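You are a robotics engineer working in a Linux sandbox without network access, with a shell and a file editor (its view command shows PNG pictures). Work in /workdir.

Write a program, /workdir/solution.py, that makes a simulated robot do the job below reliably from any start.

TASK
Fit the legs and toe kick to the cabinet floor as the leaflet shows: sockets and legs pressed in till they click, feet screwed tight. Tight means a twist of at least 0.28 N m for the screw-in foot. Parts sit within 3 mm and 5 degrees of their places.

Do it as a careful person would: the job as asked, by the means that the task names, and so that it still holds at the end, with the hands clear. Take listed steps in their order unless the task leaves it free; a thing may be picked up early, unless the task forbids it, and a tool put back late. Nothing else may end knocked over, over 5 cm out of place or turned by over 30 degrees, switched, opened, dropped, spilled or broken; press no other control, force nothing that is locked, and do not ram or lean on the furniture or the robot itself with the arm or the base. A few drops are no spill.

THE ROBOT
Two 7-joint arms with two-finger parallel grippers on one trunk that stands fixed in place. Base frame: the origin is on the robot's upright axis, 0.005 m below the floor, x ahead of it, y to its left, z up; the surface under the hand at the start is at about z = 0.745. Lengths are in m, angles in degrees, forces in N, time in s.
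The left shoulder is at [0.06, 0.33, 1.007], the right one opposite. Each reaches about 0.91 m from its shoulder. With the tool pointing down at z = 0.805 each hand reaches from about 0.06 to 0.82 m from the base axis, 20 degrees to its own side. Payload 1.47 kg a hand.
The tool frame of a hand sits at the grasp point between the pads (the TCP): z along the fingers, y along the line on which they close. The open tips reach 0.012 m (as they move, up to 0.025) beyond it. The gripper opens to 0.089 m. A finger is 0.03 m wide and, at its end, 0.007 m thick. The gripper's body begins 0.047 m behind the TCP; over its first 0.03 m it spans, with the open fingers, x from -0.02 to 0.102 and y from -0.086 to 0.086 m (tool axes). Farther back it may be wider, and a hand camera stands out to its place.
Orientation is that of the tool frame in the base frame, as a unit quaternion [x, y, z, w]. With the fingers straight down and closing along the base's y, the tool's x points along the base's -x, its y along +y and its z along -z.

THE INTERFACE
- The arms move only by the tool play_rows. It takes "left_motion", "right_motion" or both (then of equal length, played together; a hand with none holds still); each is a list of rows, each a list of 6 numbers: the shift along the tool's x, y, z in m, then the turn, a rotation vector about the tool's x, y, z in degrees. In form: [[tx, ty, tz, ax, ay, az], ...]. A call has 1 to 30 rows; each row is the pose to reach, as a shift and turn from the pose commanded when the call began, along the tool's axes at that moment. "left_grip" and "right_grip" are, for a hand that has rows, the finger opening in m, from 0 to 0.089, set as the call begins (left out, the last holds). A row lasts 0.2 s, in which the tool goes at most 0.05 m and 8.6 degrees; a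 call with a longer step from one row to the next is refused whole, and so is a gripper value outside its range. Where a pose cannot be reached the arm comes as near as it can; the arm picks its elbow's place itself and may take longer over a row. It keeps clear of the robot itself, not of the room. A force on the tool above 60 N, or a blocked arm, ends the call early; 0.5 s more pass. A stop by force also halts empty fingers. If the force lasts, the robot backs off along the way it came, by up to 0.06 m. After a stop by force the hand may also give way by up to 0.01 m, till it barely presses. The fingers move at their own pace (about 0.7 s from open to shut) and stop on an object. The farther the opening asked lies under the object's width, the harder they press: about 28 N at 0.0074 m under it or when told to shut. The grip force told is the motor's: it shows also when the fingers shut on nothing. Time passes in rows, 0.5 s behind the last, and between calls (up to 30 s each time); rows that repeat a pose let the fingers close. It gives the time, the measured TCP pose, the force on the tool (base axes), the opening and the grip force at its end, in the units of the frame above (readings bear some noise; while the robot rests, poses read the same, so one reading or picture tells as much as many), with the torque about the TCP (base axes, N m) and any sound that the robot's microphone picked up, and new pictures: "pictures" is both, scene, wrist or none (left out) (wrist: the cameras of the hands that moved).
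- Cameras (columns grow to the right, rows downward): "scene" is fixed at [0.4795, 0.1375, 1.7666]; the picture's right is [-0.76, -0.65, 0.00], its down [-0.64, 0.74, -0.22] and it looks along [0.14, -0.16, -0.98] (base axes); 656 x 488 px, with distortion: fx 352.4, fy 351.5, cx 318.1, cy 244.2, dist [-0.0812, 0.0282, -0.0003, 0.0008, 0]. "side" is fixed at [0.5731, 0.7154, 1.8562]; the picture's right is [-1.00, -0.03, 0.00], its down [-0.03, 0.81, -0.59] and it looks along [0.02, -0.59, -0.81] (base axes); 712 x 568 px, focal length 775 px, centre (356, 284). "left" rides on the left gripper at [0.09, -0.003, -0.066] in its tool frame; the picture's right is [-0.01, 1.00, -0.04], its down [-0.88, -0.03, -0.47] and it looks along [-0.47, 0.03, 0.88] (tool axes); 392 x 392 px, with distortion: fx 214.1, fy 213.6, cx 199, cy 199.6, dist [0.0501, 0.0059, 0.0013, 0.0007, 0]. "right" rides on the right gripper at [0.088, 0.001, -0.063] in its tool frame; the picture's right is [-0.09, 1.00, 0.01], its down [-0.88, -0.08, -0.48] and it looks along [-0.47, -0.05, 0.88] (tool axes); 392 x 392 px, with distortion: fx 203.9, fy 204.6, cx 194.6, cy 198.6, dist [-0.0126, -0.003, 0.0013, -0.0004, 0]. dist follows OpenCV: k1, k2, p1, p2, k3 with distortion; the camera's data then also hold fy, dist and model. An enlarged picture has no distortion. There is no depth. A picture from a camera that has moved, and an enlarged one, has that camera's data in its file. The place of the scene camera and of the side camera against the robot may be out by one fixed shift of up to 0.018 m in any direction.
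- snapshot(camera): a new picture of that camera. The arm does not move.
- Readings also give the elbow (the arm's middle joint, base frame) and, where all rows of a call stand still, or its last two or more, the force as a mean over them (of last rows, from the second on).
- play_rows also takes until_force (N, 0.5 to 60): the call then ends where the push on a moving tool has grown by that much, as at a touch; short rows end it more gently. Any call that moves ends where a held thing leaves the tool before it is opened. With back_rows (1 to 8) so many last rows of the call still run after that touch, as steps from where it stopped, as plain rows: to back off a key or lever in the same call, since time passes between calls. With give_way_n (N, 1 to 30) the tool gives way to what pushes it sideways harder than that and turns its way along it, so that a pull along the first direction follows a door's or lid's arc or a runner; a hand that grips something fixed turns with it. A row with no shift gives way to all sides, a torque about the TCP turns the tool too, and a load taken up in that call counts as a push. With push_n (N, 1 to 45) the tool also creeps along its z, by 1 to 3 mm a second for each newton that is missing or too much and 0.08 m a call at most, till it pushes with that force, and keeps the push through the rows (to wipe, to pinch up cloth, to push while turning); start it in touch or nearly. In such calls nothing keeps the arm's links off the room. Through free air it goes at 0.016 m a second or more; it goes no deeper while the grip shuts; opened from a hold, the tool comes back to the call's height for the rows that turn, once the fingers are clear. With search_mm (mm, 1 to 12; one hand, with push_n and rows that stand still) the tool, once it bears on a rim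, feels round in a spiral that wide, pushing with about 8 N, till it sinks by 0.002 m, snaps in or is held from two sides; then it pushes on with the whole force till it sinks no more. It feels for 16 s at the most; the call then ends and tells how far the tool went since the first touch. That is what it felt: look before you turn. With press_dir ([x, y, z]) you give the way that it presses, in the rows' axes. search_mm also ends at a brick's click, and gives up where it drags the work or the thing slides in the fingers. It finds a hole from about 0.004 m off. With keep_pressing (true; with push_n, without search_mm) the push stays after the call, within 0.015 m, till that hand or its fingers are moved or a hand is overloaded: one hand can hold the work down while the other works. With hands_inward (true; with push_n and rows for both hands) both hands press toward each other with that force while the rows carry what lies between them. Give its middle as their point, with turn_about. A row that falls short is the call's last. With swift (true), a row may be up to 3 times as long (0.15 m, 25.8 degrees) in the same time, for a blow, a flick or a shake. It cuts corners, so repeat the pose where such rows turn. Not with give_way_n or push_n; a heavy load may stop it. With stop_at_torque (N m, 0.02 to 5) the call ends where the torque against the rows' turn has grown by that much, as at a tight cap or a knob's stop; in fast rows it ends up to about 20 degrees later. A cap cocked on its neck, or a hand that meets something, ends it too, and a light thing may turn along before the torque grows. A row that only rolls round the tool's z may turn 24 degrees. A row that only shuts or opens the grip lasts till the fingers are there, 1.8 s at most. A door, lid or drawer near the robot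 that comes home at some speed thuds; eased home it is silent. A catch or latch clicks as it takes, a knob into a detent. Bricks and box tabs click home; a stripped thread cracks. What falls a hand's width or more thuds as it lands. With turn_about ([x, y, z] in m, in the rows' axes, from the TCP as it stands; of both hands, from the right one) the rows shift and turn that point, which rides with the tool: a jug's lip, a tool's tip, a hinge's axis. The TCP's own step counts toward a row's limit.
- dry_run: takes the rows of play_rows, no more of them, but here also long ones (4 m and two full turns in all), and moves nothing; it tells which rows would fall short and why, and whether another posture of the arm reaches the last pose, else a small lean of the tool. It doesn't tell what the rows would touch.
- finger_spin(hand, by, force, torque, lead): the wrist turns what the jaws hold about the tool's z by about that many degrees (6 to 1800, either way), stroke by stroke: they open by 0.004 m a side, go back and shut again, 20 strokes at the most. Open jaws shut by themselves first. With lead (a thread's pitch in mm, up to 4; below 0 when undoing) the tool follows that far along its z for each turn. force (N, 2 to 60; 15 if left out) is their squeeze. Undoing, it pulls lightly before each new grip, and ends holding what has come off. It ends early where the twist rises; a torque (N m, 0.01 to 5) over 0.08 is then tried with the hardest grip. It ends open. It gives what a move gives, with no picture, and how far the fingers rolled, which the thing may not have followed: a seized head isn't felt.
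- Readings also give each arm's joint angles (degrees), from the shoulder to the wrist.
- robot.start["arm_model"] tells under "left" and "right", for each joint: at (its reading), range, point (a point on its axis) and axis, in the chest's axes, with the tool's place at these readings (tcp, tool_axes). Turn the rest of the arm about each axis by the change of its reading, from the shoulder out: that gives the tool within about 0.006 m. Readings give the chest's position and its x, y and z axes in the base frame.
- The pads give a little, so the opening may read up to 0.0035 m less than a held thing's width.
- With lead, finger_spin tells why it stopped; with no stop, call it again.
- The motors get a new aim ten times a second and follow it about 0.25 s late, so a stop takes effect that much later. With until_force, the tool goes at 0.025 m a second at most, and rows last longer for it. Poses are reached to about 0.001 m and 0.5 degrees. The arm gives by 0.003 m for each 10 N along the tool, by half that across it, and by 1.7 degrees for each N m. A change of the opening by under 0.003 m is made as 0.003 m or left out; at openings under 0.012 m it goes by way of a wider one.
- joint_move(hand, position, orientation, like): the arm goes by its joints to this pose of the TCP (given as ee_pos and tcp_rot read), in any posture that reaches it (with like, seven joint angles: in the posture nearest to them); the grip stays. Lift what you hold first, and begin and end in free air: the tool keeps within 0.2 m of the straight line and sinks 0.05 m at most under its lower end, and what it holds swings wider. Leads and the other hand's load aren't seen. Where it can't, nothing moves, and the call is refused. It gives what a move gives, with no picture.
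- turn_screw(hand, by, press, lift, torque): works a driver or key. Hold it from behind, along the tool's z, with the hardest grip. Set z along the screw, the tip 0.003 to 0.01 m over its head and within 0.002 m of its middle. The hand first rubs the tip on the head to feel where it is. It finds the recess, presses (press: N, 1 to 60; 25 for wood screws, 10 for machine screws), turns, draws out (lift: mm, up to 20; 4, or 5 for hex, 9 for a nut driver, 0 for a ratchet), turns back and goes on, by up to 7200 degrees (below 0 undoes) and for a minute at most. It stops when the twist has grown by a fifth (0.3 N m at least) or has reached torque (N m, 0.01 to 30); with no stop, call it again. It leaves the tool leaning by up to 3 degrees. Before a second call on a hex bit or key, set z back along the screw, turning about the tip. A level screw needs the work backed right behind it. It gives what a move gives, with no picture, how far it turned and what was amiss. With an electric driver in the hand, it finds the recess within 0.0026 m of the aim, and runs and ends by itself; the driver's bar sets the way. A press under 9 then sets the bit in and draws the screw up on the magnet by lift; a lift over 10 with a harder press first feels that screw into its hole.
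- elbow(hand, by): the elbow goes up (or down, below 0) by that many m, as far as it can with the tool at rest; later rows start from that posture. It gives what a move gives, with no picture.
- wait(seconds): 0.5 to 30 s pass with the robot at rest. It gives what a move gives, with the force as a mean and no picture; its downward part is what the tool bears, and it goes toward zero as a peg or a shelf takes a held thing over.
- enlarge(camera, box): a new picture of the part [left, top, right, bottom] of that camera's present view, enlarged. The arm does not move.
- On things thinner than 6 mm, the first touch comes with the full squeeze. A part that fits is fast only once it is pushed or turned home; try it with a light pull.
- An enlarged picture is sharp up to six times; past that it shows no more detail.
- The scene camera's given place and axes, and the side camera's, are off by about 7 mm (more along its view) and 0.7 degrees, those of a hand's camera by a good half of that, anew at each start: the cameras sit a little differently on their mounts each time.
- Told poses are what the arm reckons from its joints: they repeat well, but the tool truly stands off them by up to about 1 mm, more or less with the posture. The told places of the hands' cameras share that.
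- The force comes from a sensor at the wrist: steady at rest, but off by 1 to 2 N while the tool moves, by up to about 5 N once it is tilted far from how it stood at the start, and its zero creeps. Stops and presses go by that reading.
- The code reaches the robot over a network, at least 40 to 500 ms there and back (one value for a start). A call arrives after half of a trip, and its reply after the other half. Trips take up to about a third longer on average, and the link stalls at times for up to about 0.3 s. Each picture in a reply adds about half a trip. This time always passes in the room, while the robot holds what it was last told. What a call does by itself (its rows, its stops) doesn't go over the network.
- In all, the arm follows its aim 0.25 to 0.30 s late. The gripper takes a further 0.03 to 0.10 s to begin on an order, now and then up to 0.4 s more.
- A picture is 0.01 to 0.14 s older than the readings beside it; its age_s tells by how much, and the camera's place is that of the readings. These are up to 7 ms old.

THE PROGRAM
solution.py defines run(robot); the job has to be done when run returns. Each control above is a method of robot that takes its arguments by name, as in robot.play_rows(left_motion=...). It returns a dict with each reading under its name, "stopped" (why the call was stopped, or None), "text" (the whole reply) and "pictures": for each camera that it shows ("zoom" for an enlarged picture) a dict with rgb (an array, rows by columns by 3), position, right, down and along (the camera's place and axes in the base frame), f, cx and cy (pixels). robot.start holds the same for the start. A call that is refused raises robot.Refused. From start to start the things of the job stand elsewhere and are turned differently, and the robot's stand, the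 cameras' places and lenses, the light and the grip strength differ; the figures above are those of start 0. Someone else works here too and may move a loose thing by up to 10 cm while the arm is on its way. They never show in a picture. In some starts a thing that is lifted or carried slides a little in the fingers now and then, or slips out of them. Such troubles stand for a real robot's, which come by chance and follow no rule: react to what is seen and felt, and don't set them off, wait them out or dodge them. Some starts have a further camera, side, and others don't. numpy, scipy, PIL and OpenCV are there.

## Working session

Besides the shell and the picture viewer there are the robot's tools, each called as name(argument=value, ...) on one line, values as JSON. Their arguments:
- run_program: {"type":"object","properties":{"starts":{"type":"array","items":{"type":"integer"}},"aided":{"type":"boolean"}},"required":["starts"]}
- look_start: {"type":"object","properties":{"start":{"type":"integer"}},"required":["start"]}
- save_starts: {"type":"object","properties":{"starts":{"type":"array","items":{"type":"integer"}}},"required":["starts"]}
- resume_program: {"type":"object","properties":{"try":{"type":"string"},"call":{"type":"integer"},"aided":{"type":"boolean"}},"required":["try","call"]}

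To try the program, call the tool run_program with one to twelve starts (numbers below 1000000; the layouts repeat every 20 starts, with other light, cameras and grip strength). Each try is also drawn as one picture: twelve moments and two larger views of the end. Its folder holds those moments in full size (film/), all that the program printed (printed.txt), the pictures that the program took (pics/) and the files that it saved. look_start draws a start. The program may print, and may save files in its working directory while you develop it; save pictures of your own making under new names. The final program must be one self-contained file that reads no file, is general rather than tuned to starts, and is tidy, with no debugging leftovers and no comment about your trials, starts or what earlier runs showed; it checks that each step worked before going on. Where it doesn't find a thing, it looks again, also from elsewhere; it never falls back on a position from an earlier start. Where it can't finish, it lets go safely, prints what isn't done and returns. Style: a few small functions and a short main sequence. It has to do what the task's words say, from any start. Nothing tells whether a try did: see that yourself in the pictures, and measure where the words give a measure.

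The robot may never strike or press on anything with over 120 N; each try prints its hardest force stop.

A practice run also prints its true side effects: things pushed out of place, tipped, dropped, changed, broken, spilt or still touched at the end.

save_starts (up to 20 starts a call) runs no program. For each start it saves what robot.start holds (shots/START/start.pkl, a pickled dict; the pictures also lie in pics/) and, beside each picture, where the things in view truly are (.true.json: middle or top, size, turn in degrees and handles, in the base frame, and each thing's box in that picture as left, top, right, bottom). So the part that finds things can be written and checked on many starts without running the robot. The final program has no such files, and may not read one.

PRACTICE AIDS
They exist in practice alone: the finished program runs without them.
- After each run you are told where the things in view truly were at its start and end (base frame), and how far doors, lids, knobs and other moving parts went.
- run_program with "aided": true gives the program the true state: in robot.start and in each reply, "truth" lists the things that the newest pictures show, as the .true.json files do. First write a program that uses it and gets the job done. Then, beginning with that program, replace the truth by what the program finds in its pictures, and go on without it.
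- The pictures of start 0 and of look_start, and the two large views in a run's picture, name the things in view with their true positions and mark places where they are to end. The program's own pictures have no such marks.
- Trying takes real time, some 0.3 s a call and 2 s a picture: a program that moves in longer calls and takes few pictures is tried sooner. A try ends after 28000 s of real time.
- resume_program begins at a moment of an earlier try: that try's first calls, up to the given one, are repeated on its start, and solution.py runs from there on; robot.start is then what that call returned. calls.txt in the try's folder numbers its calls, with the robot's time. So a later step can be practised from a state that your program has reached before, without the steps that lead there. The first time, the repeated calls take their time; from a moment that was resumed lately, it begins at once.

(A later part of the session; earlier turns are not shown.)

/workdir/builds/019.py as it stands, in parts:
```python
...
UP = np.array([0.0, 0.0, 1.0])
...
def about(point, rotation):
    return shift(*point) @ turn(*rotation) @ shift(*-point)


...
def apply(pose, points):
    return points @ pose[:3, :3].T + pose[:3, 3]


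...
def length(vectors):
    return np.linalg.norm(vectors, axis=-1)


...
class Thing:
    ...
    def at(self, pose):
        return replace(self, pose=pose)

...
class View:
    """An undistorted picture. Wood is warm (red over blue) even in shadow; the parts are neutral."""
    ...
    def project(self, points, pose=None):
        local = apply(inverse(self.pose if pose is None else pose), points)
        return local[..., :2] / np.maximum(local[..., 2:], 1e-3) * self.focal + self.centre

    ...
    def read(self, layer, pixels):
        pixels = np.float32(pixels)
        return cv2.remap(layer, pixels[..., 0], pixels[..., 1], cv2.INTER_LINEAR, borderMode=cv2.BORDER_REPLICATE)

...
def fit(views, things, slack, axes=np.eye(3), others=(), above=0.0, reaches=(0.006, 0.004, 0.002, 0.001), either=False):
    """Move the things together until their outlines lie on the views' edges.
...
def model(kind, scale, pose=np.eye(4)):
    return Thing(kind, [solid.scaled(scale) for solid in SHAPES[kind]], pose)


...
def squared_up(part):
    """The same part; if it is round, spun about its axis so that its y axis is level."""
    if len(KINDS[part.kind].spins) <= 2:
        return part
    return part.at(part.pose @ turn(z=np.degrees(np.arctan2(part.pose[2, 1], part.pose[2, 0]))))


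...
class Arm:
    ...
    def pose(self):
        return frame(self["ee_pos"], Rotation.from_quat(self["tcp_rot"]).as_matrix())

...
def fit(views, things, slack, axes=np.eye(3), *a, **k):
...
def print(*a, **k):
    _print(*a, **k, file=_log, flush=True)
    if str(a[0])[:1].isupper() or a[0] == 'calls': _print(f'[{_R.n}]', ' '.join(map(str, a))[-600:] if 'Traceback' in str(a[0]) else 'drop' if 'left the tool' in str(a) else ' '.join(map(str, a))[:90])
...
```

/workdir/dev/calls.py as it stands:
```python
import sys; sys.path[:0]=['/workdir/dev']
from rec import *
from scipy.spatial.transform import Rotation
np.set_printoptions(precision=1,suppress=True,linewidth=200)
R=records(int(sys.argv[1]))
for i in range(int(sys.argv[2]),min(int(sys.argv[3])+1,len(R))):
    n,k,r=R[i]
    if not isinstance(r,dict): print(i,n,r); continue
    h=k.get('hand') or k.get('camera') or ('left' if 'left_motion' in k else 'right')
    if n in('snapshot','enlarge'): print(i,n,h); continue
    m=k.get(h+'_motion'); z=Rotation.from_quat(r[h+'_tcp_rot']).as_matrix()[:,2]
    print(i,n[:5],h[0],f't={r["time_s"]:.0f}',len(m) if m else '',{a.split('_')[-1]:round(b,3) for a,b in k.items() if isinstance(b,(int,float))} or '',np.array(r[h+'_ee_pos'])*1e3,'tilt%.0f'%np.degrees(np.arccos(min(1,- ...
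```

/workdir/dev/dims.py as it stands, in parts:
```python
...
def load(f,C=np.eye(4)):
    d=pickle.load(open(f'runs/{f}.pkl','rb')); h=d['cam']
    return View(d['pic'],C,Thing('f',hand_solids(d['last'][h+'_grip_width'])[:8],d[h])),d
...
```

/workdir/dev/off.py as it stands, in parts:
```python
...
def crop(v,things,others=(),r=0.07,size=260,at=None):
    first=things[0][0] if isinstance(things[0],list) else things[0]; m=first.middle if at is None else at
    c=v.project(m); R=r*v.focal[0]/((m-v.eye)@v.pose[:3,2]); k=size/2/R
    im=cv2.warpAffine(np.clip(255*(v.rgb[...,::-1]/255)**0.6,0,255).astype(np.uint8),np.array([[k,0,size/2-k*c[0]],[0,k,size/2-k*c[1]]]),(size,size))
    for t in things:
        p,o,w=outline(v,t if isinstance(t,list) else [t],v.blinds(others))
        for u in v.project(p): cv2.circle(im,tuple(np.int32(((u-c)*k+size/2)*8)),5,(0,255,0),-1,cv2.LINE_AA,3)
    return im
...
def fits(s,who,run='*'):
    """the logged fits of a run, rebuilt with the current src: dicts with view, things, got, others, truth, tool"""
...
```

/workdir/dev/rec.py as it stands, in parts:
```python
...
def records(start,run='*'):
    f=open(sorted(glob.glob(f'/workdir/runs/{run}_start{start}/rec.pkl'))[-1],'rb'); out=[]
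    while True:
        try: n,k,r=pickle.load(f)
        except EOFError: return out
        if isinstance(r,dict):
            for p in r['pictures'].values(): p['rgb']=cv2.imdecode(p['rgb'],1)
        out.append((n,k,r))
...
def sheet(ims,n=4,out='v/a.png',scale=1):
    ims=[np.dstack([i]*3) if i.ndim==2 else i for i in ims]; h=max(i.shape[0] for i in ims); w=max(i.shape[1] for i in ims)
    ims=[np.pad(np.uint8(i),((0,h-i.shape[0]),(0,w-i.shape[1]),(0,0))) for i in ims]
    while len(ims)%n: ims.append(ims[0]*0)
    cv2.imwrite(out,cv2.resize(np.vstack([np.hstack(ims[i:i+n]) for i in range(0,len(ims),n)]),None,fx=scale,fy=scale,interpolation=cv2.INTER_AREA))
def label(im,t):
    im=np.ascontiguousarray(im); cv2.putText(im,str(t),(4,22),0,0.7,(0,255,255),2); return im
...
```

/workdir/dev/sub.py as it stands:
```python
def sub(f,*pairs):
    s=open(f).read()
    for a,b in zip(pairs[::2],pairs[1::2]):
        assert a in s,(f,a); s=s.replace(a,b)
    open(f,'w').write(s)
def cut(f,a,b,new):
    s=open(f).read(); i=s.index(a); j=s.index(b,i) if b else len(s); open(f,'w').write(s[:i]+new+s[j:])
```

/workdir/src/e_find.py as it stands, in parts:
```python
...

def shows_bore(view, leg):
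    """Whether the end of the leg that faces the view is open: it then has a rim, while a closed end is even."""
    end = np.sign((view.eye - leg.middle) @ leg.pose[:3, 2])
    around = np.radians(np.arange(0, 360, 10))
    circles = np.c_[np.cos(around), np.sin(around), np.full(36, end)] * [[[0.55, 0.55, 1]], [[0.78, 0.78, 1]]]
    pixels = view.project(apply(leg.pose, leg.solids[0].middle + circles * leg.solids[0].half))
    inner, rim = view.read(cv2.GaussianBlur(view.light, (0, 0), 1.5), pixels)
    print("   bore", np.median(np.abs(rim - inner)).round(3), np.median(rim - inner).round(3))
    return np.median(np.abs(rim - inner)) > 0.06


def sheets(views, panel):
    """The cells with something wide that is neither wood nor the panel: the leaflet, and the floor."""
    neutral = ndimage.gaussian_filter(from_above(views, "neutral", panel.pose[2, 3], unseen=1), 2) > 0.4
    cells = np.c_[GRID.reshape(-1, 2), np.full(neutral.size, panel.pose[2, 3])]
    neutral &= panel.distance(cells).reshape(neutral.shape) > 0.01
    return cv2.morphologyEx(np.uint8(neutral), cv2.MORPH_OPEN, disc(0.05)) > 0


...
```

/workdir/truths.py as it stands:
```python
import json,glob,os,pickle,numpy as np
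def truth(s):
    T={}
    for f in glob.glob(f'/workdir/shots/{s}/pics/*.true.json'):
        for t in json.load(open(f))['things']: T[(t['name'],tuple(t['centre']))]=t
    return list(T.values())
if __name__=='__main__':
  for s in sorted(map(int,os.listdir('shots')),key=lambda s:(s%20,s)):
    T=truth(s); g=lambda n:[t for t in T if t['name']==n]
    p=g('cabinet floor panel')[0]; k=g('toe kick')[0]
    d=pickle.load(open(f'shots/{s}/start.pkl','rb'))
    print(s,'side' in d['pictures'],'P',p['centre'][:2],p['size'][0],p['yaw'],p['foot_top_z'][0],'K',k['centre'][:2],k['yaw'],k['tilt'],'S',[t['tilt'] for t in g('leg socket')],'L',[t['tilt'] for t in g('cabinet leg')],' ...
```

```bash
cd /workdir && cat > dev/tr.py <<'E'
import sys; sys.path[:0]=['/workdir/dev']
from rec import *
# usage: tr.py START namepart CALL [CALL..] -> truth (mm, tilt) of things with that name at those calls
R=records(int(sys.argv[1]))
for i in map(int,sys.argv[3:]):
    T=next(r['truth'] for _,_,r in R[i::-1] if isinstance(r,dict) and r.get('truth'))
    print(i,*['(%.0f %.0f %.0f t%d y%d)'%(*np.array(t['centre'])*1e3,t['tilt'],t['yaw']) for t in T if sys.argv[2] in t['name'] and 'board' not in t['name'].replace(sys.argv[2],'')])
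E
python3 dev/tr.py 26 "cabinet leg" 60 170 182 222 252 280 309 337 | head -20; grep -E "survey|bore|\->" runs/019_start26/log.txt | cut -c1-220 | head -30
```

```text
60 (516 -436 765 t90 y-166) (615 -425 765 t90 y83) (802 -233 765 t90 y82) (794 -340 765 t90 y-113)
170 (516 -436 765 t90 y-166) (615 -425 765 t90 y83) (802 -233 765 t90 y82) (455 -46 784 t90 y128)
182 (516 -436 765 t90 y-166) (615 -425 765 t90 y83) (802 -233 765 t90 y82) (456 -46 814 t90 y127)
222 (516 -436 765 t90 y-166) (615 -425 765 t90 y83) (802 -233 765 t90 y82) (442 -72 784 t90 y-45)
252 (516 -436 765 t90 y-166) (615 -425 765 t90 y83) (802 -233 765 t90 y82) (379 40 812 t0 y-41)
280 (401 -145 812 t0 y36) (615 -425 765 t90 y83) (802 -233 765 t90 y82) (379 40 812 t0 y-41)
309 (401 -145 812 t0 y36) (615 -425 765 t90 y83) (526 -130 812 t0 y36) (379 40 812 t0 y-41)
337 (401 -145 812 t0 y36) (505 55 812 t180 y95) (526 -130 812 t0 y36) (379 40 812 t0 y-41)
   bore 0.538 0.538
   bore 0.17 0.139
   bore 0.021 0.001
   bore 0.324 0.323
[64] survey s=1.0561 [ 0.4759 -0.0436  0.7563] f0(427,-255,5) f0(435,-350,5) f0(520,-248,5) f0(528,-343,5) l90(516,-436,1) l90(615,-426,0) l90(794,-340,0) l90(802,-235,-0) s0(406,357,12) s0(418,247,12) s0(501,366,12) s0(
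[64 t=119] right socket [0.4176 0.2472] -> 2 tilts 0 0
[86 t=154] left socket [0.5124 0.2568] -> 0 tilts 0 0
[108 t=192] left socket [0.5012 0.3663] -> 1 tilts 0 0
[131 t=230] left socket [0.4065 0.3567] -> 3 tilts 0 0
[155 t=266] right leg [ 0.7936 -0.3403] -> None tilts 15 0
[172 t=312] left leg [ 0.4535 -0.0458] -> 2 tilts 52 38
   bore 0.027 0.0
   bore 0.323 0.3
   bore 0.11 0.1
   bore 0.546 0.546
[223] survey s=1.0561 [ 0.4739 -0.0427  0.7563] f0(427,-256,5) f0(435,-350,6) f0(520,-248,5) f0(527,-342,5) l90(442,-73,17) l90(516,-437,1) l90(616,-426,0) l90(802,-235,-0) t0(692,3,22)
[223 t=420] left leg [ 0.4415 -0.0729] -> 2 tilts 52 38
[252 t=471] right leg [ 0.5162 -0.4365] -> 3 tilts 45 45
[280 t=523] right leg [ 0.8023 -0.2345] -> 1 tilts 54 38
[309 t=572] right leg [ 0.616  -0.4265] -> 0 tilts 54 38
[362] survey s=1.0561 [ 0.474  -0.0427  0.7563] f0(427,-255,5) f0(435,-350,5) f0(520,-248,5) f0(528,-342,5) t0(692,3,22)
[400] survey s=1.0561 [ 0.474  -0.043   0.7563] f0(427,-256,5) f0(435,-351,5) f0(520,-248,6) f0(528,-343,5) t0(692,3,23)
[438] survey s=1.0561 [ 0.4741 -0.0428  0.7563] f0(427,-255,5) f0(435,-350,5) f0(520,-248,5) f0(528,-343,5) t0(692,3,23)
[475] survey s=1.0561 [ 0.474  -0.0428  0.7563] f0(428,-255,5) f0(435,-350,5) f0(520,-248,5) f0(528,-342,5) t0(692,3,23)
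[513] survey s=1.0561 [ 0.4742 -0.0431  0.7563] f0(427,-256,5) f0(435,-351,5) f0(520,-248,5) f0(528,-343,5) t0(692,3,23)grep: warning: stray \ before -
```

```bash
cd /workdir && cat > dev/bores.py <<'E'
import sys; sys.path[:0]=['/workdir/dev']
from rec import *
import re
ims=[]
for s in map(int,sys.argv[1:]):
    d=sorted(glob.glob(f'/workdir/runs/*_start{s}'))[-1]; vals=[l.split()[1] for l in open(d+'/log.txt') if l.startswith('   bore')]
    Z=[(i,r['pictures']['zoom']['rgb']) for i,(n,k,r) in enumerate(records(s)) if n=='enlarge'][:8 if s!=25 else 2]
    for (i,z),v in zip(Z,vals):
        z=cv2.resize(np.uint8(255*(z[...,::-1]/255)**0.6),(200,200),interpolation=cv2.INTER_AREA); ims.append(label(z,f'{s}/{i} {v}'))
sheet(ims,8)
E
rm -f v/a.png; python3 dev/bores.py 26 22 25 27 28 29 30 32
```

```text
(no output)
```

View /workdir/v/a.png

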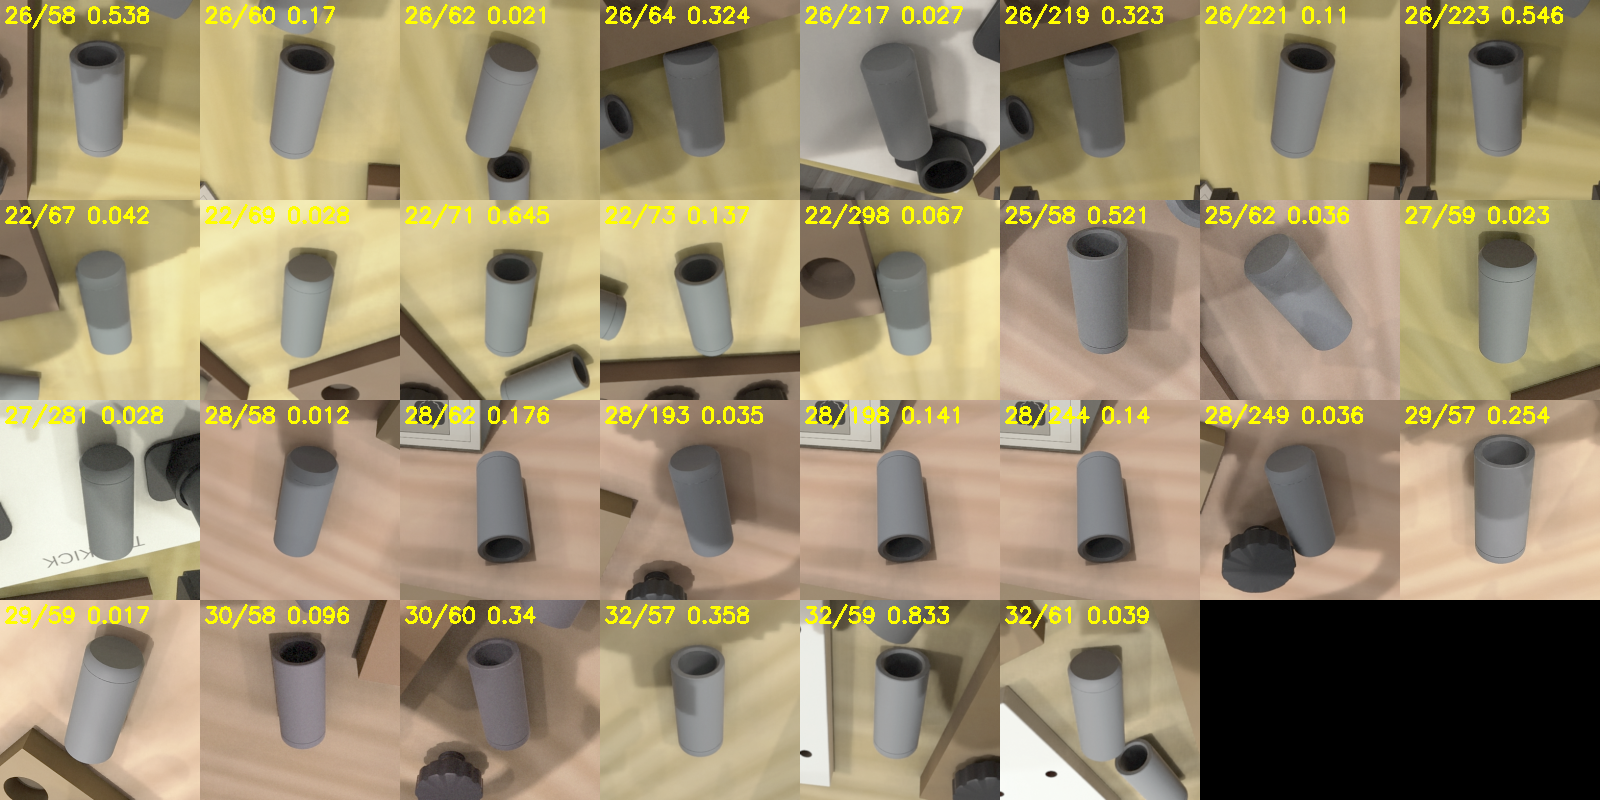

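```bash
cd /workdir && cat > dev/t7.py <<'E'
import sys; sys.path[:0]=['dev']
from off import *
def zooms(s,run='*'):
    d=sorted(glob.glob(f'/workdir/runs/{run}_start{s}/fits.pkl'))[-1]; f=open(d,'rb'); R=records(s,d.split('/')[-2][:3])
    while True:
        try: x=pickle.load(f)
        except EOFError: return
        if x['who']!='find_open_end': continue
        n=x['n']; h=R[n][1]['camera']
        yield n,View(R[n][2]['pictures']['zoom'],x['corr'][h]),model('leg',x['scale'],x['things'][0][1]),model('leg',x['scale'],x['got'][1])
def spread(view,leg,r=0.85,q=8,along=0.008):
    end = np.sign((view.eye - leg.middle) @ leg.pose[:3, 2])
    face=np.array([(x,y,end) for x,y in product(np.linspace(-1,1,21),repeat=2) if np.hypot(x,y)<r])*leg.solids[0].half+leg.solids[0].middle
    sl=np.array(list(product([0],np.linspace(-.003,.003,7),np.linspace(-along,along,17))))
    L=view.read(cv2.GaussianBlur(view.light,(0,0),1.5),view.project(apply(leg.pose,face+sl[:,None])))
    return np.ptp(np.percentile(L,[q,100-q],axis=1),axis=0).min(), L.std(axis=1).min()
if __name__=='__main__':
    closed={(26,62),(26,64),(26,217),(26,219),(22,67),(22,69),(22,298),(25,62),(27,59),(27,281),(28,58),(28,193),(28,249),(29,59),(32,61)}
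    D=[((s,n) in closed,v,a,b) for s in (26,22,25,27,28,29,30,32) for n,v,a,b in zooms(s,'019') if s!=25 or n<70]
    print(D[0][1].size)
    for r in (0.75,0.85):
      for w in (2,3):
        for m in (0,1):
            o=[(c,spread(d[0],d[w-1],r)[m]) for c,*d in D]
            print(r,w,m,'closed',np.sort([x for c,x in o if c])[-4:].round(3),'open',np.sort([x for c,x in o if not c])[:4].round(3))
E
python3 dev/t7.py | head; python3 - <<'E'
import sys; sys.path[:0]=['/workdir']
from truths import truth
from collections import Counter
print(Counter((t['name'],t['tilt']) for s in range(60) for t in truth(s) if t['name'] in('cabinet leg','leg socket','screw-in foot') or 'toe' in t['name']))
E
```

```text
[392 392]
0.75 2 0 closed [0.178 0.199 0.522 0.53 ] open [0.49  0.586 0.62  0.622]
0.75 2 1 closed [0.065 0.076 0.207 0.209] open [0.178 0.21  0.219 0.222]
0.75 3 0 closed [0.174 0.2   0.471 0.498] open [0.492 0.576 0.617 0.626]
0.75 3 1 closed [0.064 0.075 0.187 0.199] open [0.18  0.211 0.219 0.22 ]
0.85 2 0 closed [0.204 0.246 0.576 0.599] open [0.519 0.686 0.733 0.783]
0.85 2 1 closed [0.083 0.094 0.22  0.223] open [0.202 0.244 0.259 0.283]
0.85 3 0 closed [0.206 0.248 0.499 0.531] open [0.521 0.685 0.754 0.778]
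0.85 3 1 closed [0.084 0.093 0.195 0.207] open [0.202 0.245 0.268 0.283]
Counter({('screw-in foot', 0): 234, ('leg socket', 0): 224, ('cabinet leg', 90): 141, ('cabinet leg', 0): 99, ('toe kick', 0): 60, ('toe kick parts board', 0): 20, ('leg socket', 25): 12, ('screw-in foot', 54): 6, ('leg socket', 33): 1, ('leg socket', 32): 1, ('leg socket', 12): 1, ('leg socket', 28): 1})
```

```bash
cd /workdir && cat > dev/t8.py <<'E'
import sys; sys.path[:0]=['dev']
from t7 import *
def spread(view,leg,r,low,along):
    end = np.sign((view.eye - leg.middle) @ leg.pose[:3, 2]); leg=squared_up(leg)
    face=np.array([(x,y,end) for x,y in product(np.linspace(-1,1,21),repeat=2) if np.hypot(x,y)<r and x>low])*leg.solids[0].half+leg.solids[0].middle
    sl=np.array(list(product([0],np.linspace(-.002,.002,5),np.linspace(-along,along,9))))
    L=view.read(cv2.GaussianBlur(view.light,(0,0),1.5),view.project(apply(leg.pose,face+sl[:,None])))
    return L.std(axis=1).min()
closed={(26,62),(26,64),(26,217),(26,219),(22,67),(22,69),(22,298),(25,62),(27,59),(27,281),(28,58),(28,193),(28,249),(29,59),(32,61)}
D=[((s,n) in closed,v,a,b) for s in (26,22,25,27,28,29,30,32) for n,v,a,b in zooms(s,'019') if s!=25 or n<70]
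print(np.sort([length(a.middle-b.middle)*1e3 for c,v,a,b in D])[-8:].round(1))
for r,low,along in product((0.85,0.92),(-0.05,0.15),(0.003,0.005)):
    o=[(c,spread(d[0],d[2],r,low,along)) for c,*d in D]
    print(r,low,along,'closed',np.sort([x for c,x in o if c])[-4:].round(3),'open',np.sort([x for c,x in o if not c])[:4].round(3))
E
python3 dev/t8.py | head -20
```

```text
[1.6 2.  2.  2.2 2.2 2.5 2.8 3.7]
0.85 -0.05 0.003 closed [0.044 0.047 0.161 0.165] open [0.196 0.207 0.22  0.221]
0.85 -0.05 0.005 closed [0.044 0.046 0.143 0.152] open [0.165 0.199 0.22  0.221]
0.85 0.15 0.003 closed [0.032 0.035 0.089 0.09 ] open [0.182 0.188 0.19  0.194]
0.85 0.15 0.005 closed [0.032 0.036 0.068 0.078] open [0.165 0.181 0.189 0.19 ]
0.92 -0.05 0.003 closed [0.102 0.112 0.174 0.184] open [0.207 0.23  0.25  0.255]
0.92 -0.05 0.005 closed [0.075 0.102 0.136 0.145] open [0.181 0.21  0.251 0.255]
0.92 0.15 0.003 closed [0.042 0.117 0.117 0.118] open [0.196 0.221 0.224 0.227]
0.92 0.15 0.005 closed [0.038 0.039 0.067 0.076] open [0.185 0.198 0.221 0.224]
```

```bash
cd /workdir && python3 - <<'E'
import sys; sys.path[:0]=['dev']
from sub import *
cut('src/e_find.py','def shows_bore','def sheets','''def shows_bore(view, leg):
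    """Whether the end of the leg that faces the view is open. A closed end has an even patch of that size."""
    end, tube = np.sign((view.eye - leg.middle) @ leg.pose[:3, 2]), leg.solids[0]
    upper = [(x, y, end) for x, y in product(np.linspace(-1, 1, 21), repeat=2) if np.hypot(x, y) < 0.91 and x > 0.15]
    slips = np.array(list(product([0], range(-2, 3), range(-5, 6))))[:, None] * 0.001
    pixels = view.project(apply(squared_up(leg).pose, tube.middle + upper * tube.half + slips))
    print("   bore", view.read(cv2.GaussianBlur(view.light, (0, 0), 1.5), pixels).std(axis=1).min().round(3))
    return view.read(cv2.GaussianBlur(view.light, (0, 0), 1.5), pixels).std(axis=1).min() > 0.12


''')
E
python3 dev/calls.py 27 248 256 j | cut -c1-170; python3 dev/calls.py 28 270 276 j | cut -c1-200;  python3 dev/calls.py 30 344 351 | cut -c1-150; python3 dev/tr.py 30 foot 343 349 350; grep -A4 "^\[343" runs/019_start30/log.txt | cut -c1-150; grep -i "stop" runs/019_start30/calls.txt | grep -v "changed by" | head -3 | cut -c1-200
```

```text
248 play_ r t=425 2  [ 594.3 -146.7  843.1] tilt0 F [-0.6 -0.5  0.1] w34.3   [ 19  26   0 104   0  51  -3]
249 play_ r t=427 5  [ 593.7 -146.8  941.5] tilt0 F [-0.1 -0.4 -0.7] w34.3   [18 19  1 96  0 64 -3]
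250 joint r t=430   [558.2 136.3 941.9] tilt0 F [-0.3 -0.3 -0.3] w34.3   [43 50  1 47 -1 83  2]
251 play_ r t=431 4  [559.1 137.4 888.5] tilt1 F [-1.9 -1.1 14.3] w34.3   [42 49  1 59 -1 72  3]
252 play_ r t=433 3  [558.4 137.2 929.5] tilt0 F [-0.2 -0.2 -0.6] w34.3   [42 49  1 51 -1 80  3]
253 play_ r t=436 25 {'force': 4} [558.5 136.8 888.7] tilt0 F [-0.3 -0.3  0.1] w34.3  hand): the force on the tool changed by as mu [42 49  1 58 -1 73  3]
254 play_ r t=437 1 {'grip': 0.047} [558.5 136.8 888.8] tilt0 F [-0.6 -0.2 -0.1] w46.8   [42 49  1 58 -1 73  3]
255 play_ r t=438 4  [558.8 137.  948.3] tilt0 F [-0.2  0.  -0.2] w46.8   [42 50  2 47 -1 83  3]
256 play_ r t=439 1 {'grip': 0.089} [558.8 137.  948.5] tilt0 F [-0.2 -0.2  0.1] w88.9   [42 50  2 47 -1 83  3]
270 play_ r t=569 12 {'force': 6} [ 655.9 -294.3  775.5] tilt45 F [ 0.7 -0.1 -0.5] w48.1   [  4  36  -6 130 -17 -32  10]
271 play_ r t=571 1 {'grip': 0.0} [ 655.8 -294.4  775.5] tilt45 F [ 0.8 -0.4  0.1] w35.2   [  4  36  -6 130 -17 -32  10]
272 play_ r t=572 2  [ 655.2 -295.   806. ] tilt45 F [ 1.   0.3 -1. ] w35.2   [  2  31  -4 131 -19 -28  11]
273 play_ r t=574 6  [ 655.2 -295.7  944.1] tilt45 F [ 1.1 -0.4 -1.1] w35.2   [-38  12  36 131 -34  -6  21]
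274 joint_move it found no way there; nothing moved
275 joint r t=576   [ 656.  -295.3  824.2] tilt45 F [ 0.8 -0.3 -0.9] w35.2   [ -1  28   0 132 -15 -25   6]
276 play_ r t=577 2  [ 655.4 -295.5  805.5] tilt45 F [ 0.8 -0.1 -0.8] w35.2   [  0  31  -1 132 -13 -28   6]
344 play_ r t=704 1 {'grip': 0.064} [ 517.8 -153.5  895.5] tilt0 F [0.  1.2 0.4] w64.0  
345 joint r t=706   [ 466.4 -522.3  880. ] tilt0 F [0.2 1.1 0.7] w64.0  
346 play_ r t=708 3  [ 467.6 -521.4  842.3] tilt0 F [0.  0.7 0.7] w64.0  
347 snapshot right
348 play_ r t=710 2  [ 467.1 -522.5  822.8] tilt0 F [-0.2  1.   1. ] w64.0  
349 play_ r t=713 12 {'force': 6} [ 467.6 -521.8  783.2] tilt0 F [0.6 1.1 2.7] w64.0  
350 play_ r t=714 1 {'grip': 0.0} [ 467.4 -521.9  781.9] tilt0 F [-0.1  0.8  0.4] w0.0  
351 play_ r t=716 1 {'grip': 0.013} [ 467.4 -521.9  782. ] tilt0 F [-0.1  0.9  0.4] w12.8  
343 (385 -332 764 t0 y166) (390 -417 764 t0 y-69) (466 -522 758 t0 y136) (519 -153 839 t0 y16)
349 (385 -332 764 t0 y166) (390 -417 764 t0 y-69) (417 -552 758 t53 y129) (519 -153 839 t0 y16)
350 (385 -332 764 t0 y166) (390 -417 764 t0 y-69) (416 -552 758 t53 y129) (519 -153 839 t0 y16)
[343 t=700] right foot [ 0.467  -0.5218] -> 3 tilts 0 0
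   347 pick 0.79 0.1 -0.6 -0.1 0.0 0.0 -1.0
   down 0 0.8 [-0.1617  0.0441 -0.02  ]
Setback: the foot is not properly in the hand
   376 track_panel 0.76 -0.3 -2.3 0.0 0.0 0.0 0.0
```

```bash
cd /workdir && python3 dev/tr.py 30 foot 347 348; python3 dev/tr.py 27 "cabinet leg" 248 250 251 253 254; python3 dev/tr.py 27 "toe" 250 251 | head -2;  python3 dev/tr.py 27 "socket" 250 251; python3 dev/calls.py 27 244 247 | cut -c1-120; python3 - <<'E'
import sys; sys.path[:0]=['/workdir/dev']
from rec import *
R=records(27); print(R[251][2]['text'][:500].replace('\n',' | '))
R=records(30)
for i,(n,k,r) in enumerate(R):
    if isinstance(r,dict) and r.get('stopped') and 'changed by' not in r['stopped'] and 'torque' not in r['stopped']: print(i,n,{a:b for a,b in k.items() if 'motion' not in a},r['stopped'][:150])
E
```

```text
347 (385 -332 764 t0 y166) (390 -417 764 t0 y-69) (466 -522 758 t0 y136) (519 -153 839 t0 y16)
348 (385 -332 764 t0 y166) (390 -417 764 t0 y-69) (420 -551 759 t53 y129) (519 -153 839 t0 y16)
248 (593 -147 787 t0 y-173) (370 106 806 t0 y-145) (395 -18 806 t0 y53) (576 18 806 t0 y142)
250 (558 136 882 t0 y-154) (370 106 806 t0 y-145) (395 -18 806 t0 y53) (576 18 806 t0 y142)
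251 (560 137 829 t1 y-154) (370 106 806 t0 y-145) (395 -18 806 t0 y53) (576 18 806 t0 y142)
253 (559 137 829 t1 y-154) (370 106 806 t0 y-145) (395 -18 806 t0 y53) (576 18 806 t0 y142)
254 (556 138 828 t5 y-154) (370 106 806 t0 y-145) (395 -18 806 t0 y53) (576 18 806 t0 y142)
250 (701 105 809 t0 y-77)
251 (701 105 809 t0 y-77)
250 (576 18 769 t0 y11) (552 142 769 t0 y-169) (395 -18 769 t0 y11) (370 106 769 t0 y-169)
251 (576 18 769 t0 y11) (552 142 769 t0 y-169) (395 -18 769 t0 y11) (370 106 769 t0 y-169)
244 snapshot right
245 play_ r t=420 2  [ 593.9 -147.9  854. ] tilt0 F [-0.3 -0.2 -0.1] w48.9  
246 play_ r t=423 12 {'force': 6} [ 594.  -146.5  812.3] tilt0 F [-0.4 -0.1  0. ] w48.9  
247 play_ r t=424 1 {'grip': 0.0} [ 594.  -146.5  812.5] tilt0 F [-0.3  0.1  0.2] w34.3  
time_s: 430.9 | left_ee_pos: [0.3003, 0.5595, 1.0573] | left_tcp_rot: [0.925, 0.381, 0.0, 0.0] | left_ft_force: [0.2, -0.3, -0.3] | left_moment: [0.05, 0.03, 0.01] | left_grip_width: 0.0603 | left_grip_force: 0.0 | left_joint angles: [-42.6, -28.6, -0.8, 129.0, -0.4, 79.6, 1.6] | left_elbow: [-0.0101, 0.267, 1.2889] | right_ee_pos: [0.5591, 0.1374, 0.8885] | right_tcp_rot: [0.937, 0.348, 0.007, -0.002] | right_ft_force: [-1.9, -1.1, 14.3] | right_moment: [-0.19, 0.04, -0.01] | right_grip_width: 0.0343 | right_grip_force: 2
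89 play_rows {'until_force': 44} stopped in row 17 (right hand): the force on the tool passed its limit at 62 N (the readings are from after the stop); the commanded pose is now the m
```

```bash
cd /workdir && grep -h "down" runs/01[89]_*/log.txt | awk '$3>2' | head -20; python3 dev/calls.py 22 302 308 | cut -c1-120; python3 dev/tr.py 22 "cabinet leg" 262 267 298 315; python3 dev/calls.py 27 334 358 | cut -c1-130;  python3 dev/tr.py 27 foot 338 342 347 348 349 352 353 354| cut -c1-130; grep -A8 "^\[329" runs/019_start27/log.txt
```

```text
   down 0 16.4 [ 0.0242 -0.0073  0.031 ]
   down 0.004 16.3 [ 0.0352 -0.0208  0.045 ]
   down -0.004 16.5 [0.0314 0.0007 0.0402]
   down 0.007 4.3 [0.0639 0.0113 0.0818]
   down -0.007 3.8 [ 0.0888 -0.0041  0.0974]
   down 0 16.9 [-0.0741 -0.0922  0.0026]
   down 0.004 4.5 [-0.0607 -0.0873  0.0198]
   down -0.004 4.1 [-0.0535 -0.1116 -0.0197]
   down 0 4.9 [ 0.0101 -0.0099  0.01  ]
   down 0 10.8 [-0.0839  0.0886 -0.0177]
   down 0 9.4 [-0.0276 -0.1077  0.029 ]
   down 0.004 8.2 [-0.059  -0.0745  0.0258]
   down -0.004 10.0 [-0.0587 -0.1283  0.0262]
   down 0.007 7.8 [ 0.0023 -0.1094  0.0306]
   down -0.007 9.4 [ 0.0187 -0.2486  0.0187]
Looking again: the fingers do not get down to the leg
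   down 0 6.3 [ 0.0018 -0.0272  0.016 ]
   down 0 15.0 [ 0.0146 -0.0299 -0.0138]
   down 0.004 15.0 [-0.0079  0.0717 -0.0264]
   down -0.004 15.0 [-0.019   0.0312 -0.0081]
302 play_ r t=634 2  [ 576.  -370.1  821.3] tilt52 F [ 0.   0.2 -0.2] w45.1  
303 play_ r t=636 12 {'force': 6} [ 576.1 -369.9  796. ] tilt52 F [-0.5  0.1  0.7] w45.1  and): the force on the tool ch
304 play_ r t=638 1  [ 575.6 -370.1  806.2] tilt52 F [ 0.  -0.2 -0.5] w45.1  
305 play_ r t=639 2  [ 572.  -369.5  805.6] tilt52 F [-0.3  0.2 -0.4] w45.1  
306 play_ r t=641 8 {'force': 6} [ 572.1 -369.7  796. ] tilt52 F [-0.6  0.4  0.6] w45.1  and): the force on the tool cha
307 play_ r t=642 1  [ 571.6 -370.   805.8] tilt52 F [-0.2  0.1 -0.7] w45.1  
308 play_ r t=644 2  [ 579.8 -370.2  806. ] tilt52 F [-0.4  0.  -0.5] w45.1  
262 (404 -107 807 t0 y47) (441 54 807 t0 y91) (294 -81 807 t0 y47) (589 -408 765 t90 y87)
267 (404 -107 807 t0 y47) (441 54 807 t0 y91) (294 -81 807 t0 y47) (577 -402 765 t90 y177)
298 (404 -107 807 t0 y47) (441 54 807 t0 y91) (294 -81 807 t0 y47) (573 -401 765 t90 y177)
315 (404 -107 807 t0 y47) (441 54 807 t0 y91) (294 -81 807 t0 y47) (576 -402 765 t90 y179)
334 play_ l t=574 3  [ 426.8 -162.8  851.1] tilt0 F [-0.4 -0.5 -0.2] w69.7  
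335 snapshot left
336 play_ l t=575 2  [ 428.2 -159.9  831. ] tilt0 F [-0.1 -0.7 -0.4] w69.7  
337 play_ l t=578 11 {'force': 6} [ 427.8 -161.2  791.6] tilt0 F [-0.3 -0.1 -0.4] w69.7  
338 play_ l t=580 1 {'grip': 0.0} [ 428.1 -161.4  791.9] tilt0 F [-0.5  0.3  2. ] w56.4  
339 play_ l t=581 2  [ 427.9 -160.8  820.6] tilt0 F [ 0.  -0.2 -1. ] w56.4  
340 play_ l t=582 4  [ 428.4 -161.1  883.3] tilt0 F [-0.1 -0.4 -0.9] w56.4  
341 joint l t=584   [388.9 -23.6 912.1] tilt0 F [-0.4 -0.8 -0.8] w56.4  
342 play_ l t=588 14 {'force': 4} [388.8 -23.2 894.3] tilt0 F [-0.5  0.1  0.2] w56.4  and): the force on the tool changed by as mu
343 play_ l t=589 3  [394.8 -17.1 909.8] tilt0 F [ 0.1 -0.1 -1. ] w56.4  
344 snapshot left
345 play_ l t=590 2  [393.8 -17.1 899.9] tilt0 F [-0.2 -0.8 -0.8] w56.4  
346 play_ l t=592 2  [394.9 -16.  897.7] tilt0 F [ 0.  -0.7 -0.9] w56.4  
347 play_ l t=594 12 {'force': 11} [394.5 -16.9 891.7] tilt0 F [-0.4 -0.5  0.4] w56.4  nd): the force on the tool changed by as mu
348 play_ l t=595 1 {'grip': 0.069} [393.8 -16.3 891.9] tilt0 F [-0.2 -0.7 -0.1] w69.2  
349 play_ l t=596 2  [394.7 -16.7 891. ] tilt0 F [ 0.7 -0.1  0.8] w69.7  
350 play_ l t=597 1 {'grip': 0.069} [394.6 -16.7 891. ] tilt0 F [0.7 0.  1. ] w69.7  
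351 play_ l t=599 8  [394.7 -16.6 890.6] tilt0 F [ 0.1 -0.8 -0.3] w69.2  
352 play_ l t=600 1 {'grip': 0.0} [397.  -16.5 895.7] tilt0 F [1.8 2.3 6.8] w37.2  
353 play_ l t=602 30 {'torque': 0.12} [398.3 -19.  900. ] tilt1 F [ 1.8 -1.7  2. ] w28.1  nd): the torque grew by the amount asked
354 play_ l t=604 4 {'n': 20, 'pressing': 1} [398.4 -19.2 899.9] tilt1 F [-5.2  5.2 20.6] w28.1  
355 play_ l t=605 3 {'n': 20, 'pressing': 1} [398.7 -19.  900. ] tilt1 F [-4.8  5.3 19.3] w28.1  
356 play_ l t=606 3 {'n': 20, 'pressing': 1} [399.2 -19.2 900.1] tilt1 F [-5.6  5.5 21.1] w28.1  
357 play_ l t=607 3 {'n': 20, 'pressing': 1} [398.8 -19.4 900.1] tilt1 F [-5.4  5.3 20.4] w28.1  
358 play_ l t=608 3 {'n': 20, 'pressing': 1} [399.  -19.6 900.1] tilt1 F [-3.6  3.9 19.5] w28.1  
338 (428 -162 768 t1 y-18) (437 -256 768 t0 y-26) (520 -153 768 t0 y-130) (584 -334 762 t0 y174)
342 (388 -24 867 t8 y-9) (437 -256 768 t0 y-26) (520 -153 768 t0 y-130) (584 -334 762 t0 y174)
347 (394 -18 865 t8 y-9) (437 -256 768 t0 y-26) (520 -153 768 t0 y-130) (584 -334 762 t0 y174)
348 (405 -17 860 t52 y-5) (437 -256 768 t0 y-26) (520 -153 768 t0 y-130) (584 -334 762 t0 y174)
349 (405 -17 860 t52 y-10) (437 -256 768 t0 y-26) (520 -153 768 t0 y-130) (584 -334 762 t0 y174)
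352 (400 -18 858 t35 y-4) (437 -256 768 t0 y-26) (520 -153 768 t0 y-130) (584 -334 762 t0 y174)
353 (401 -23 859 t43 y-52) (437 -256 768 t0 y-26) (520 -153 768 t0 y-130) (584 -334 762 t0 y174)
354 (401 -23 859 t43 y-52) (437 -256 768 t0 y-26) (520 -153 768 t0 y-130) (584 -334 762 t0 y174)
[329 t=562] left foot [ 0.4284 -0.1615] -> 2 tilts 0 0
   335 pick 0.69 -0.3 0.8 0.2 0.0 0.0 0.2
   down 0 0.2 [ 0.0498 -0.0042 -0.01  ]
   gauge 2.1 [-0.5  0.1  0.2]
   344 track_load 0.33 -0.6 -0.0 -0.0 0.0 0.0 -0.0
   344 track_panel 0.80 0.0 0.0 0.0 0.0 0.0 -0.1
   gap foot 2 [ 0.4  0.1 14.2]
   stroke -112 13.7 0.01 0.0281
   tighten 0.06 [-4.8  5.3 19.3]
```

```bash
cd /workdir && python3 dev/tr.py 27 foot 339 340 341 | cut -c1-40; cat dev/inhand.py | head -30; for d in runs/01[89]_*; do echo -n "$d "; grep -m1 -o "s=[0-9.]*" $d/log.txt | tr '\n' ' '; grep "gap foot" $d/log.txt | tr -d '[]' | awk '{printf "%s ", $NF}'; echo; done
cat > dev/t9.py <<'E'
import sys; sys.path[:0]=['dev']
from off import *
ims=[]
for s in (27,29,30,32):
  for x in fits(s,['track_load'],'019'):
    h=x['things'][0]
    if h.kind!='foot': continue
    ac=x['tool'][:3,1]; ax=np.c_[np.cross(ac,UP),ac,UP]; o=[]
    for t in (-12,-8,-4,0,4,8,12):
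        g,sh=fit([x['view']],[h.at(about(h.middle,ac*t)@h.pose)],[0.002,0.0002,0.001,0.1,0.2,1.5],ax,reaches=(0.005,0.003,0.002,0.001),either=True); o.append(sh)
    g,sh=fit([x['view']],[h],[0.002,0.0002,0.001,0.1,5,1.5],ax,reaches=(0.005,0.004,0.003,0.002,0.001),either=True)
    print(s,x['n'],np.round(o,2),'free',round(sh,2),round(g.tilt,1))
    ims.append(label(crop(x['view'],[x['got']],r=0.05),x['n']))
sheet(ims[:12],6)
E
rm -f v/a.png; python3 dev/t9.py | head -20
```

```text
339 (428 -161 797 t1 y-18) (437 -256 768
340 (428 -162 856 t8 y-18) (437 -256 768
341 (388 -25 885 t8 y-9) (437 -256 768 t
import sys; sys.path[:0]=['dev']
from replay import *
np.set_printoptions(precision=1,suppress=True,linewidth=200)
N={'socket':'leg socket','leg':'cabinet leg','foot':'screw-in foot','toe kick':'toe kick'}; C={'socket':(0,0,.008),'leg':(0,0,.039),'foot':(0,0,.019),'toe kick':(0,.0132,.042)}
for s in map(int,sys.argv[1:]):
    R,M=replay(s); np.set_printoptions(precision=1)
    for n,who,views,things,got,oth in R.fits:
        if who not in('pick','track_load'): continue
        side=R.R[n][1]['camera']; last=next(r for _,_,r in R.R[n::-1] if side+'_tcp_rot' in r); A=M.Rotation.from_quat(last[side+'_tcp_rot']).as_matrix()
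        T=R.R[n][2]['truth']; T=T['things'] if isinstance(T,dict) else T
        c=[M.apply(x.pose,np.array(C[got.kind])*R.fitter.bench.scale) for x in(things[0],got)]
        t=min((t for t in T if t['name']==N[got.kind]),key=lambda t:np.linalg.norm(t['centre']-c[1]),default=None)
        if t: print(s,n,who[:5],got.kind[:4],'prior',(c[0]-t['centre'])@A*1e3,'fit',(c[1]-t['centre'])@A*1e3,'tilt %.1f %.1f true'%(things[0].tilt,got.tilt),t['tilt'])
runs/018_start0 s=1.0237 10.2 10. 10.8 10.5 
runs/018_start21 s=1.0240 11.5 11.9 11.9 11.9 
runs/018_start22 s=0.9374 
runs/018_start23 s=1.0042 
runs/018_start24 s=0.9675 12.8 12.6 12.5 12.5 
runs/018_start29 s=0.9871 
runs/019_start22 s=0.9369 
runs/019_start25 s=1.0258 
runs/019_start26 s=1.0561 
runs/019_start27 s=1.0507 14.2 12.3 11.9 12.1 
runs/019_start28 s=1.0427 
runs/019_start29 s=0.9870 12.2 12.4 12.5 12.8 
runs/019_start30 s=0.9517 12.1 11.8 12.2 12.5 
runs/019_start32 s=0.9605 9.5 10.3 10. 10.3 
27 344 [0.28 0.23 0.29 0.38 0.39 0.22 0.19] free 0.44 1.3
27 461 [0.34 0.35 0.42 0.46 0.36 0.25 0.15] free 0.45 0.6
27 509 [0.38 0.44 0.57 0.61 0.46 0.24 0.2 ] free 0.64 1.2
27 555 [0.3  0.34 0.44 0.5  0.38 0.27 0.23] free 0.5 0.3
29 307 [0.25 0.35 0.54 0.61 0.46 0.26 0.09] free 0.61 0.5
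29 352 [0.35 0.43 0.5  0.59 0.43 0.21 0.28] free 0.59 0.8
29 403 [0.32 0.3  0.47 0.54 0.33 0.33 0.24] free 0.56 0.9
29 457 [0.53 0.7  0.68 0.71 0.68 0.44 0.43] free 0.72 0.9
30 312 [0.33 0.29 0.51 0.63 0.59 0.38 0.21] free 0.63 1.2
30 388 [0.54 0.59 0.6  0.59 0.55 0.45 0.38] free 0.59 1.9
30 441 [0.26 0.17 0.41 0.54 0.39 0.41 0.36] free 0.54 0.6
30 495 [0.52 0.54 0.63 0.54 0.61 0.59 0.54] free 0.58 1.2
32 324 [0.21 0.24 0.38 0.38 0.35 0.3  0.2 ] free 0.38 0.3
32 368 [0.32 0.32 0.44 0.48 0.42 0.22 0.04] free 0.47 1.1
32 414 [0.26 0.28 0.51 0.5  0.46 0.27 0.1 ] free 0.52 0.4
32 461 [0.24 0.3  0.4  0.44 0.33 0.24 0.22] free 0.46 0.4
```

View /workdir/v/a.png

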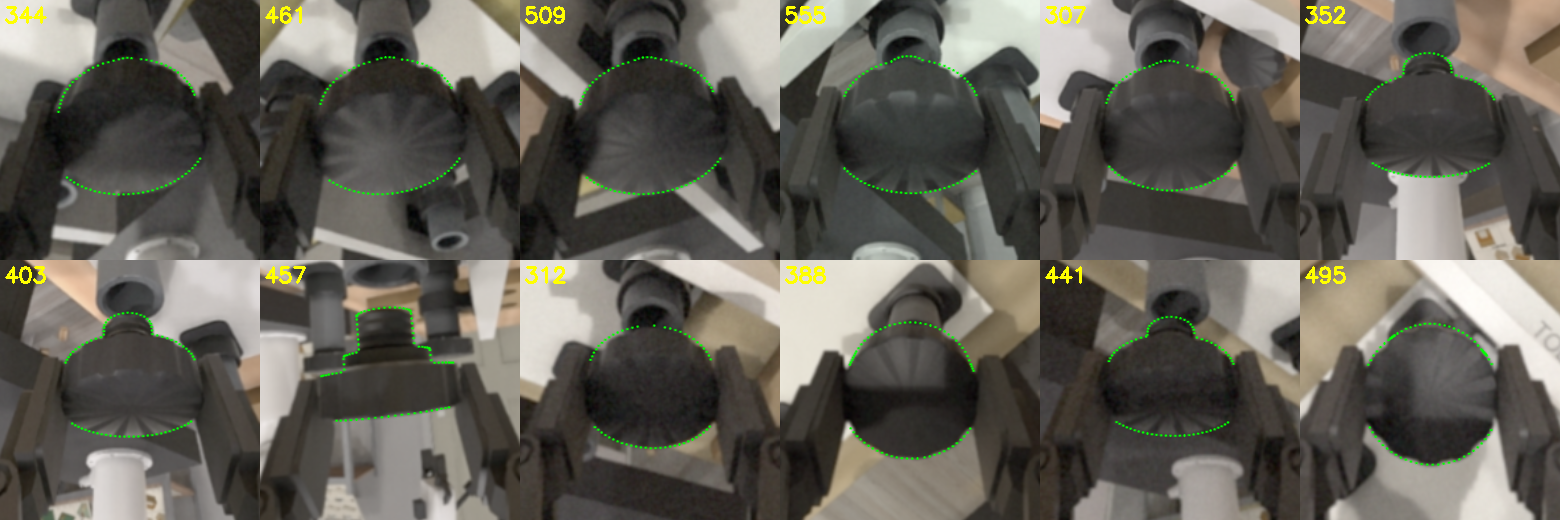

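```bash
cd /workdir && cat > dev/slides.py <<'E'
import sys; sys.path[:0]=['/workdir/dev']
import pickle,glob,numpy as np
from scipy.spatial.transform import Rotation
np.set_printoptions(precision=1,suppress=True)
def recs(f):
    f=open(f,'rb')
    while True:
        try: yield pickle.load(f)
        except EOFError: return
N=0
for f in sorted(sum([glob.glob(f'/workdir/runs/{int(a):03d}_*/rec.pkl') for a in sys.argv[1:]],[])):
    prev={}
    for i,(n,k,r) in enumerate(recs(f)):
        if not isinstance(r,dict) or 'left_ee_pos' not in r: continue
        for h in('left','right'):
            p=np.array(r[h+'_ee_pos']); A=Rotation.from_quat(r[h+'_tcp_rot']).as_matrix()
            T=[t for t in r.get('truth') or [] if 'board' not in t['name'] and 'panel' not in t['name']]
            if r[h+'_grip_force']<10 or r[h+'_grip_width']<0.008 or not T: prev.pop(h,None); continue
            t=min(T,key=lambda t:np.linalg.norm(t['centre']-p)); c=(t['centre']-p)@A*1e3
            if h not in prev: N+=1
            elif prev[h][3]==t['name']:
                c0,t0,A0,_=prev[h]; same=np.abs(A[2]-A0[2]).max()<0.03
                if (np.linalg.norm(c-c0)>2.4 or same and abs(t['tilt']-t0)>2) and k.get('until_force',0)<20 and 'push_n' not in k and 'stop_at_torque' not in k:
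                    print(f.split('/')[-2][1:].replace('start',''),i,n[:4],k.get('until_force',''),t['name'].split()[-1],A@(c-c0),'tilt',t0,t['tilt'],'' if same else 'turning')
            prev[h]=c,t['tilt'],A,t['name']
print(N,'grips')
E
python3 dev/slides.py 17 18 19 | head -40
```

```text
17_0 272 join  foot [ 0.2 -0.6 -4.9] tilt 1 0 
18_0 462 play 11 foot [ 0.   0.5 -0.2] tilt 3 0 
19_26 319 join  leg [ 2.1 -4.3 -1.4] tilt 90 176 turning
19_26 320 play  leg [-0.2  1.  -0.1] tilt 176 180 
19_27 248 play  leg [ -1.3   0.3 -30.6] tilt 0 0 
19_27 250 join  leg [ 0.5  0.2 -3.4] tilt 0 0 
19_27 340 play  foot [-0.5 -0.7 -3.7] tilt 1 8 
349 grips
```

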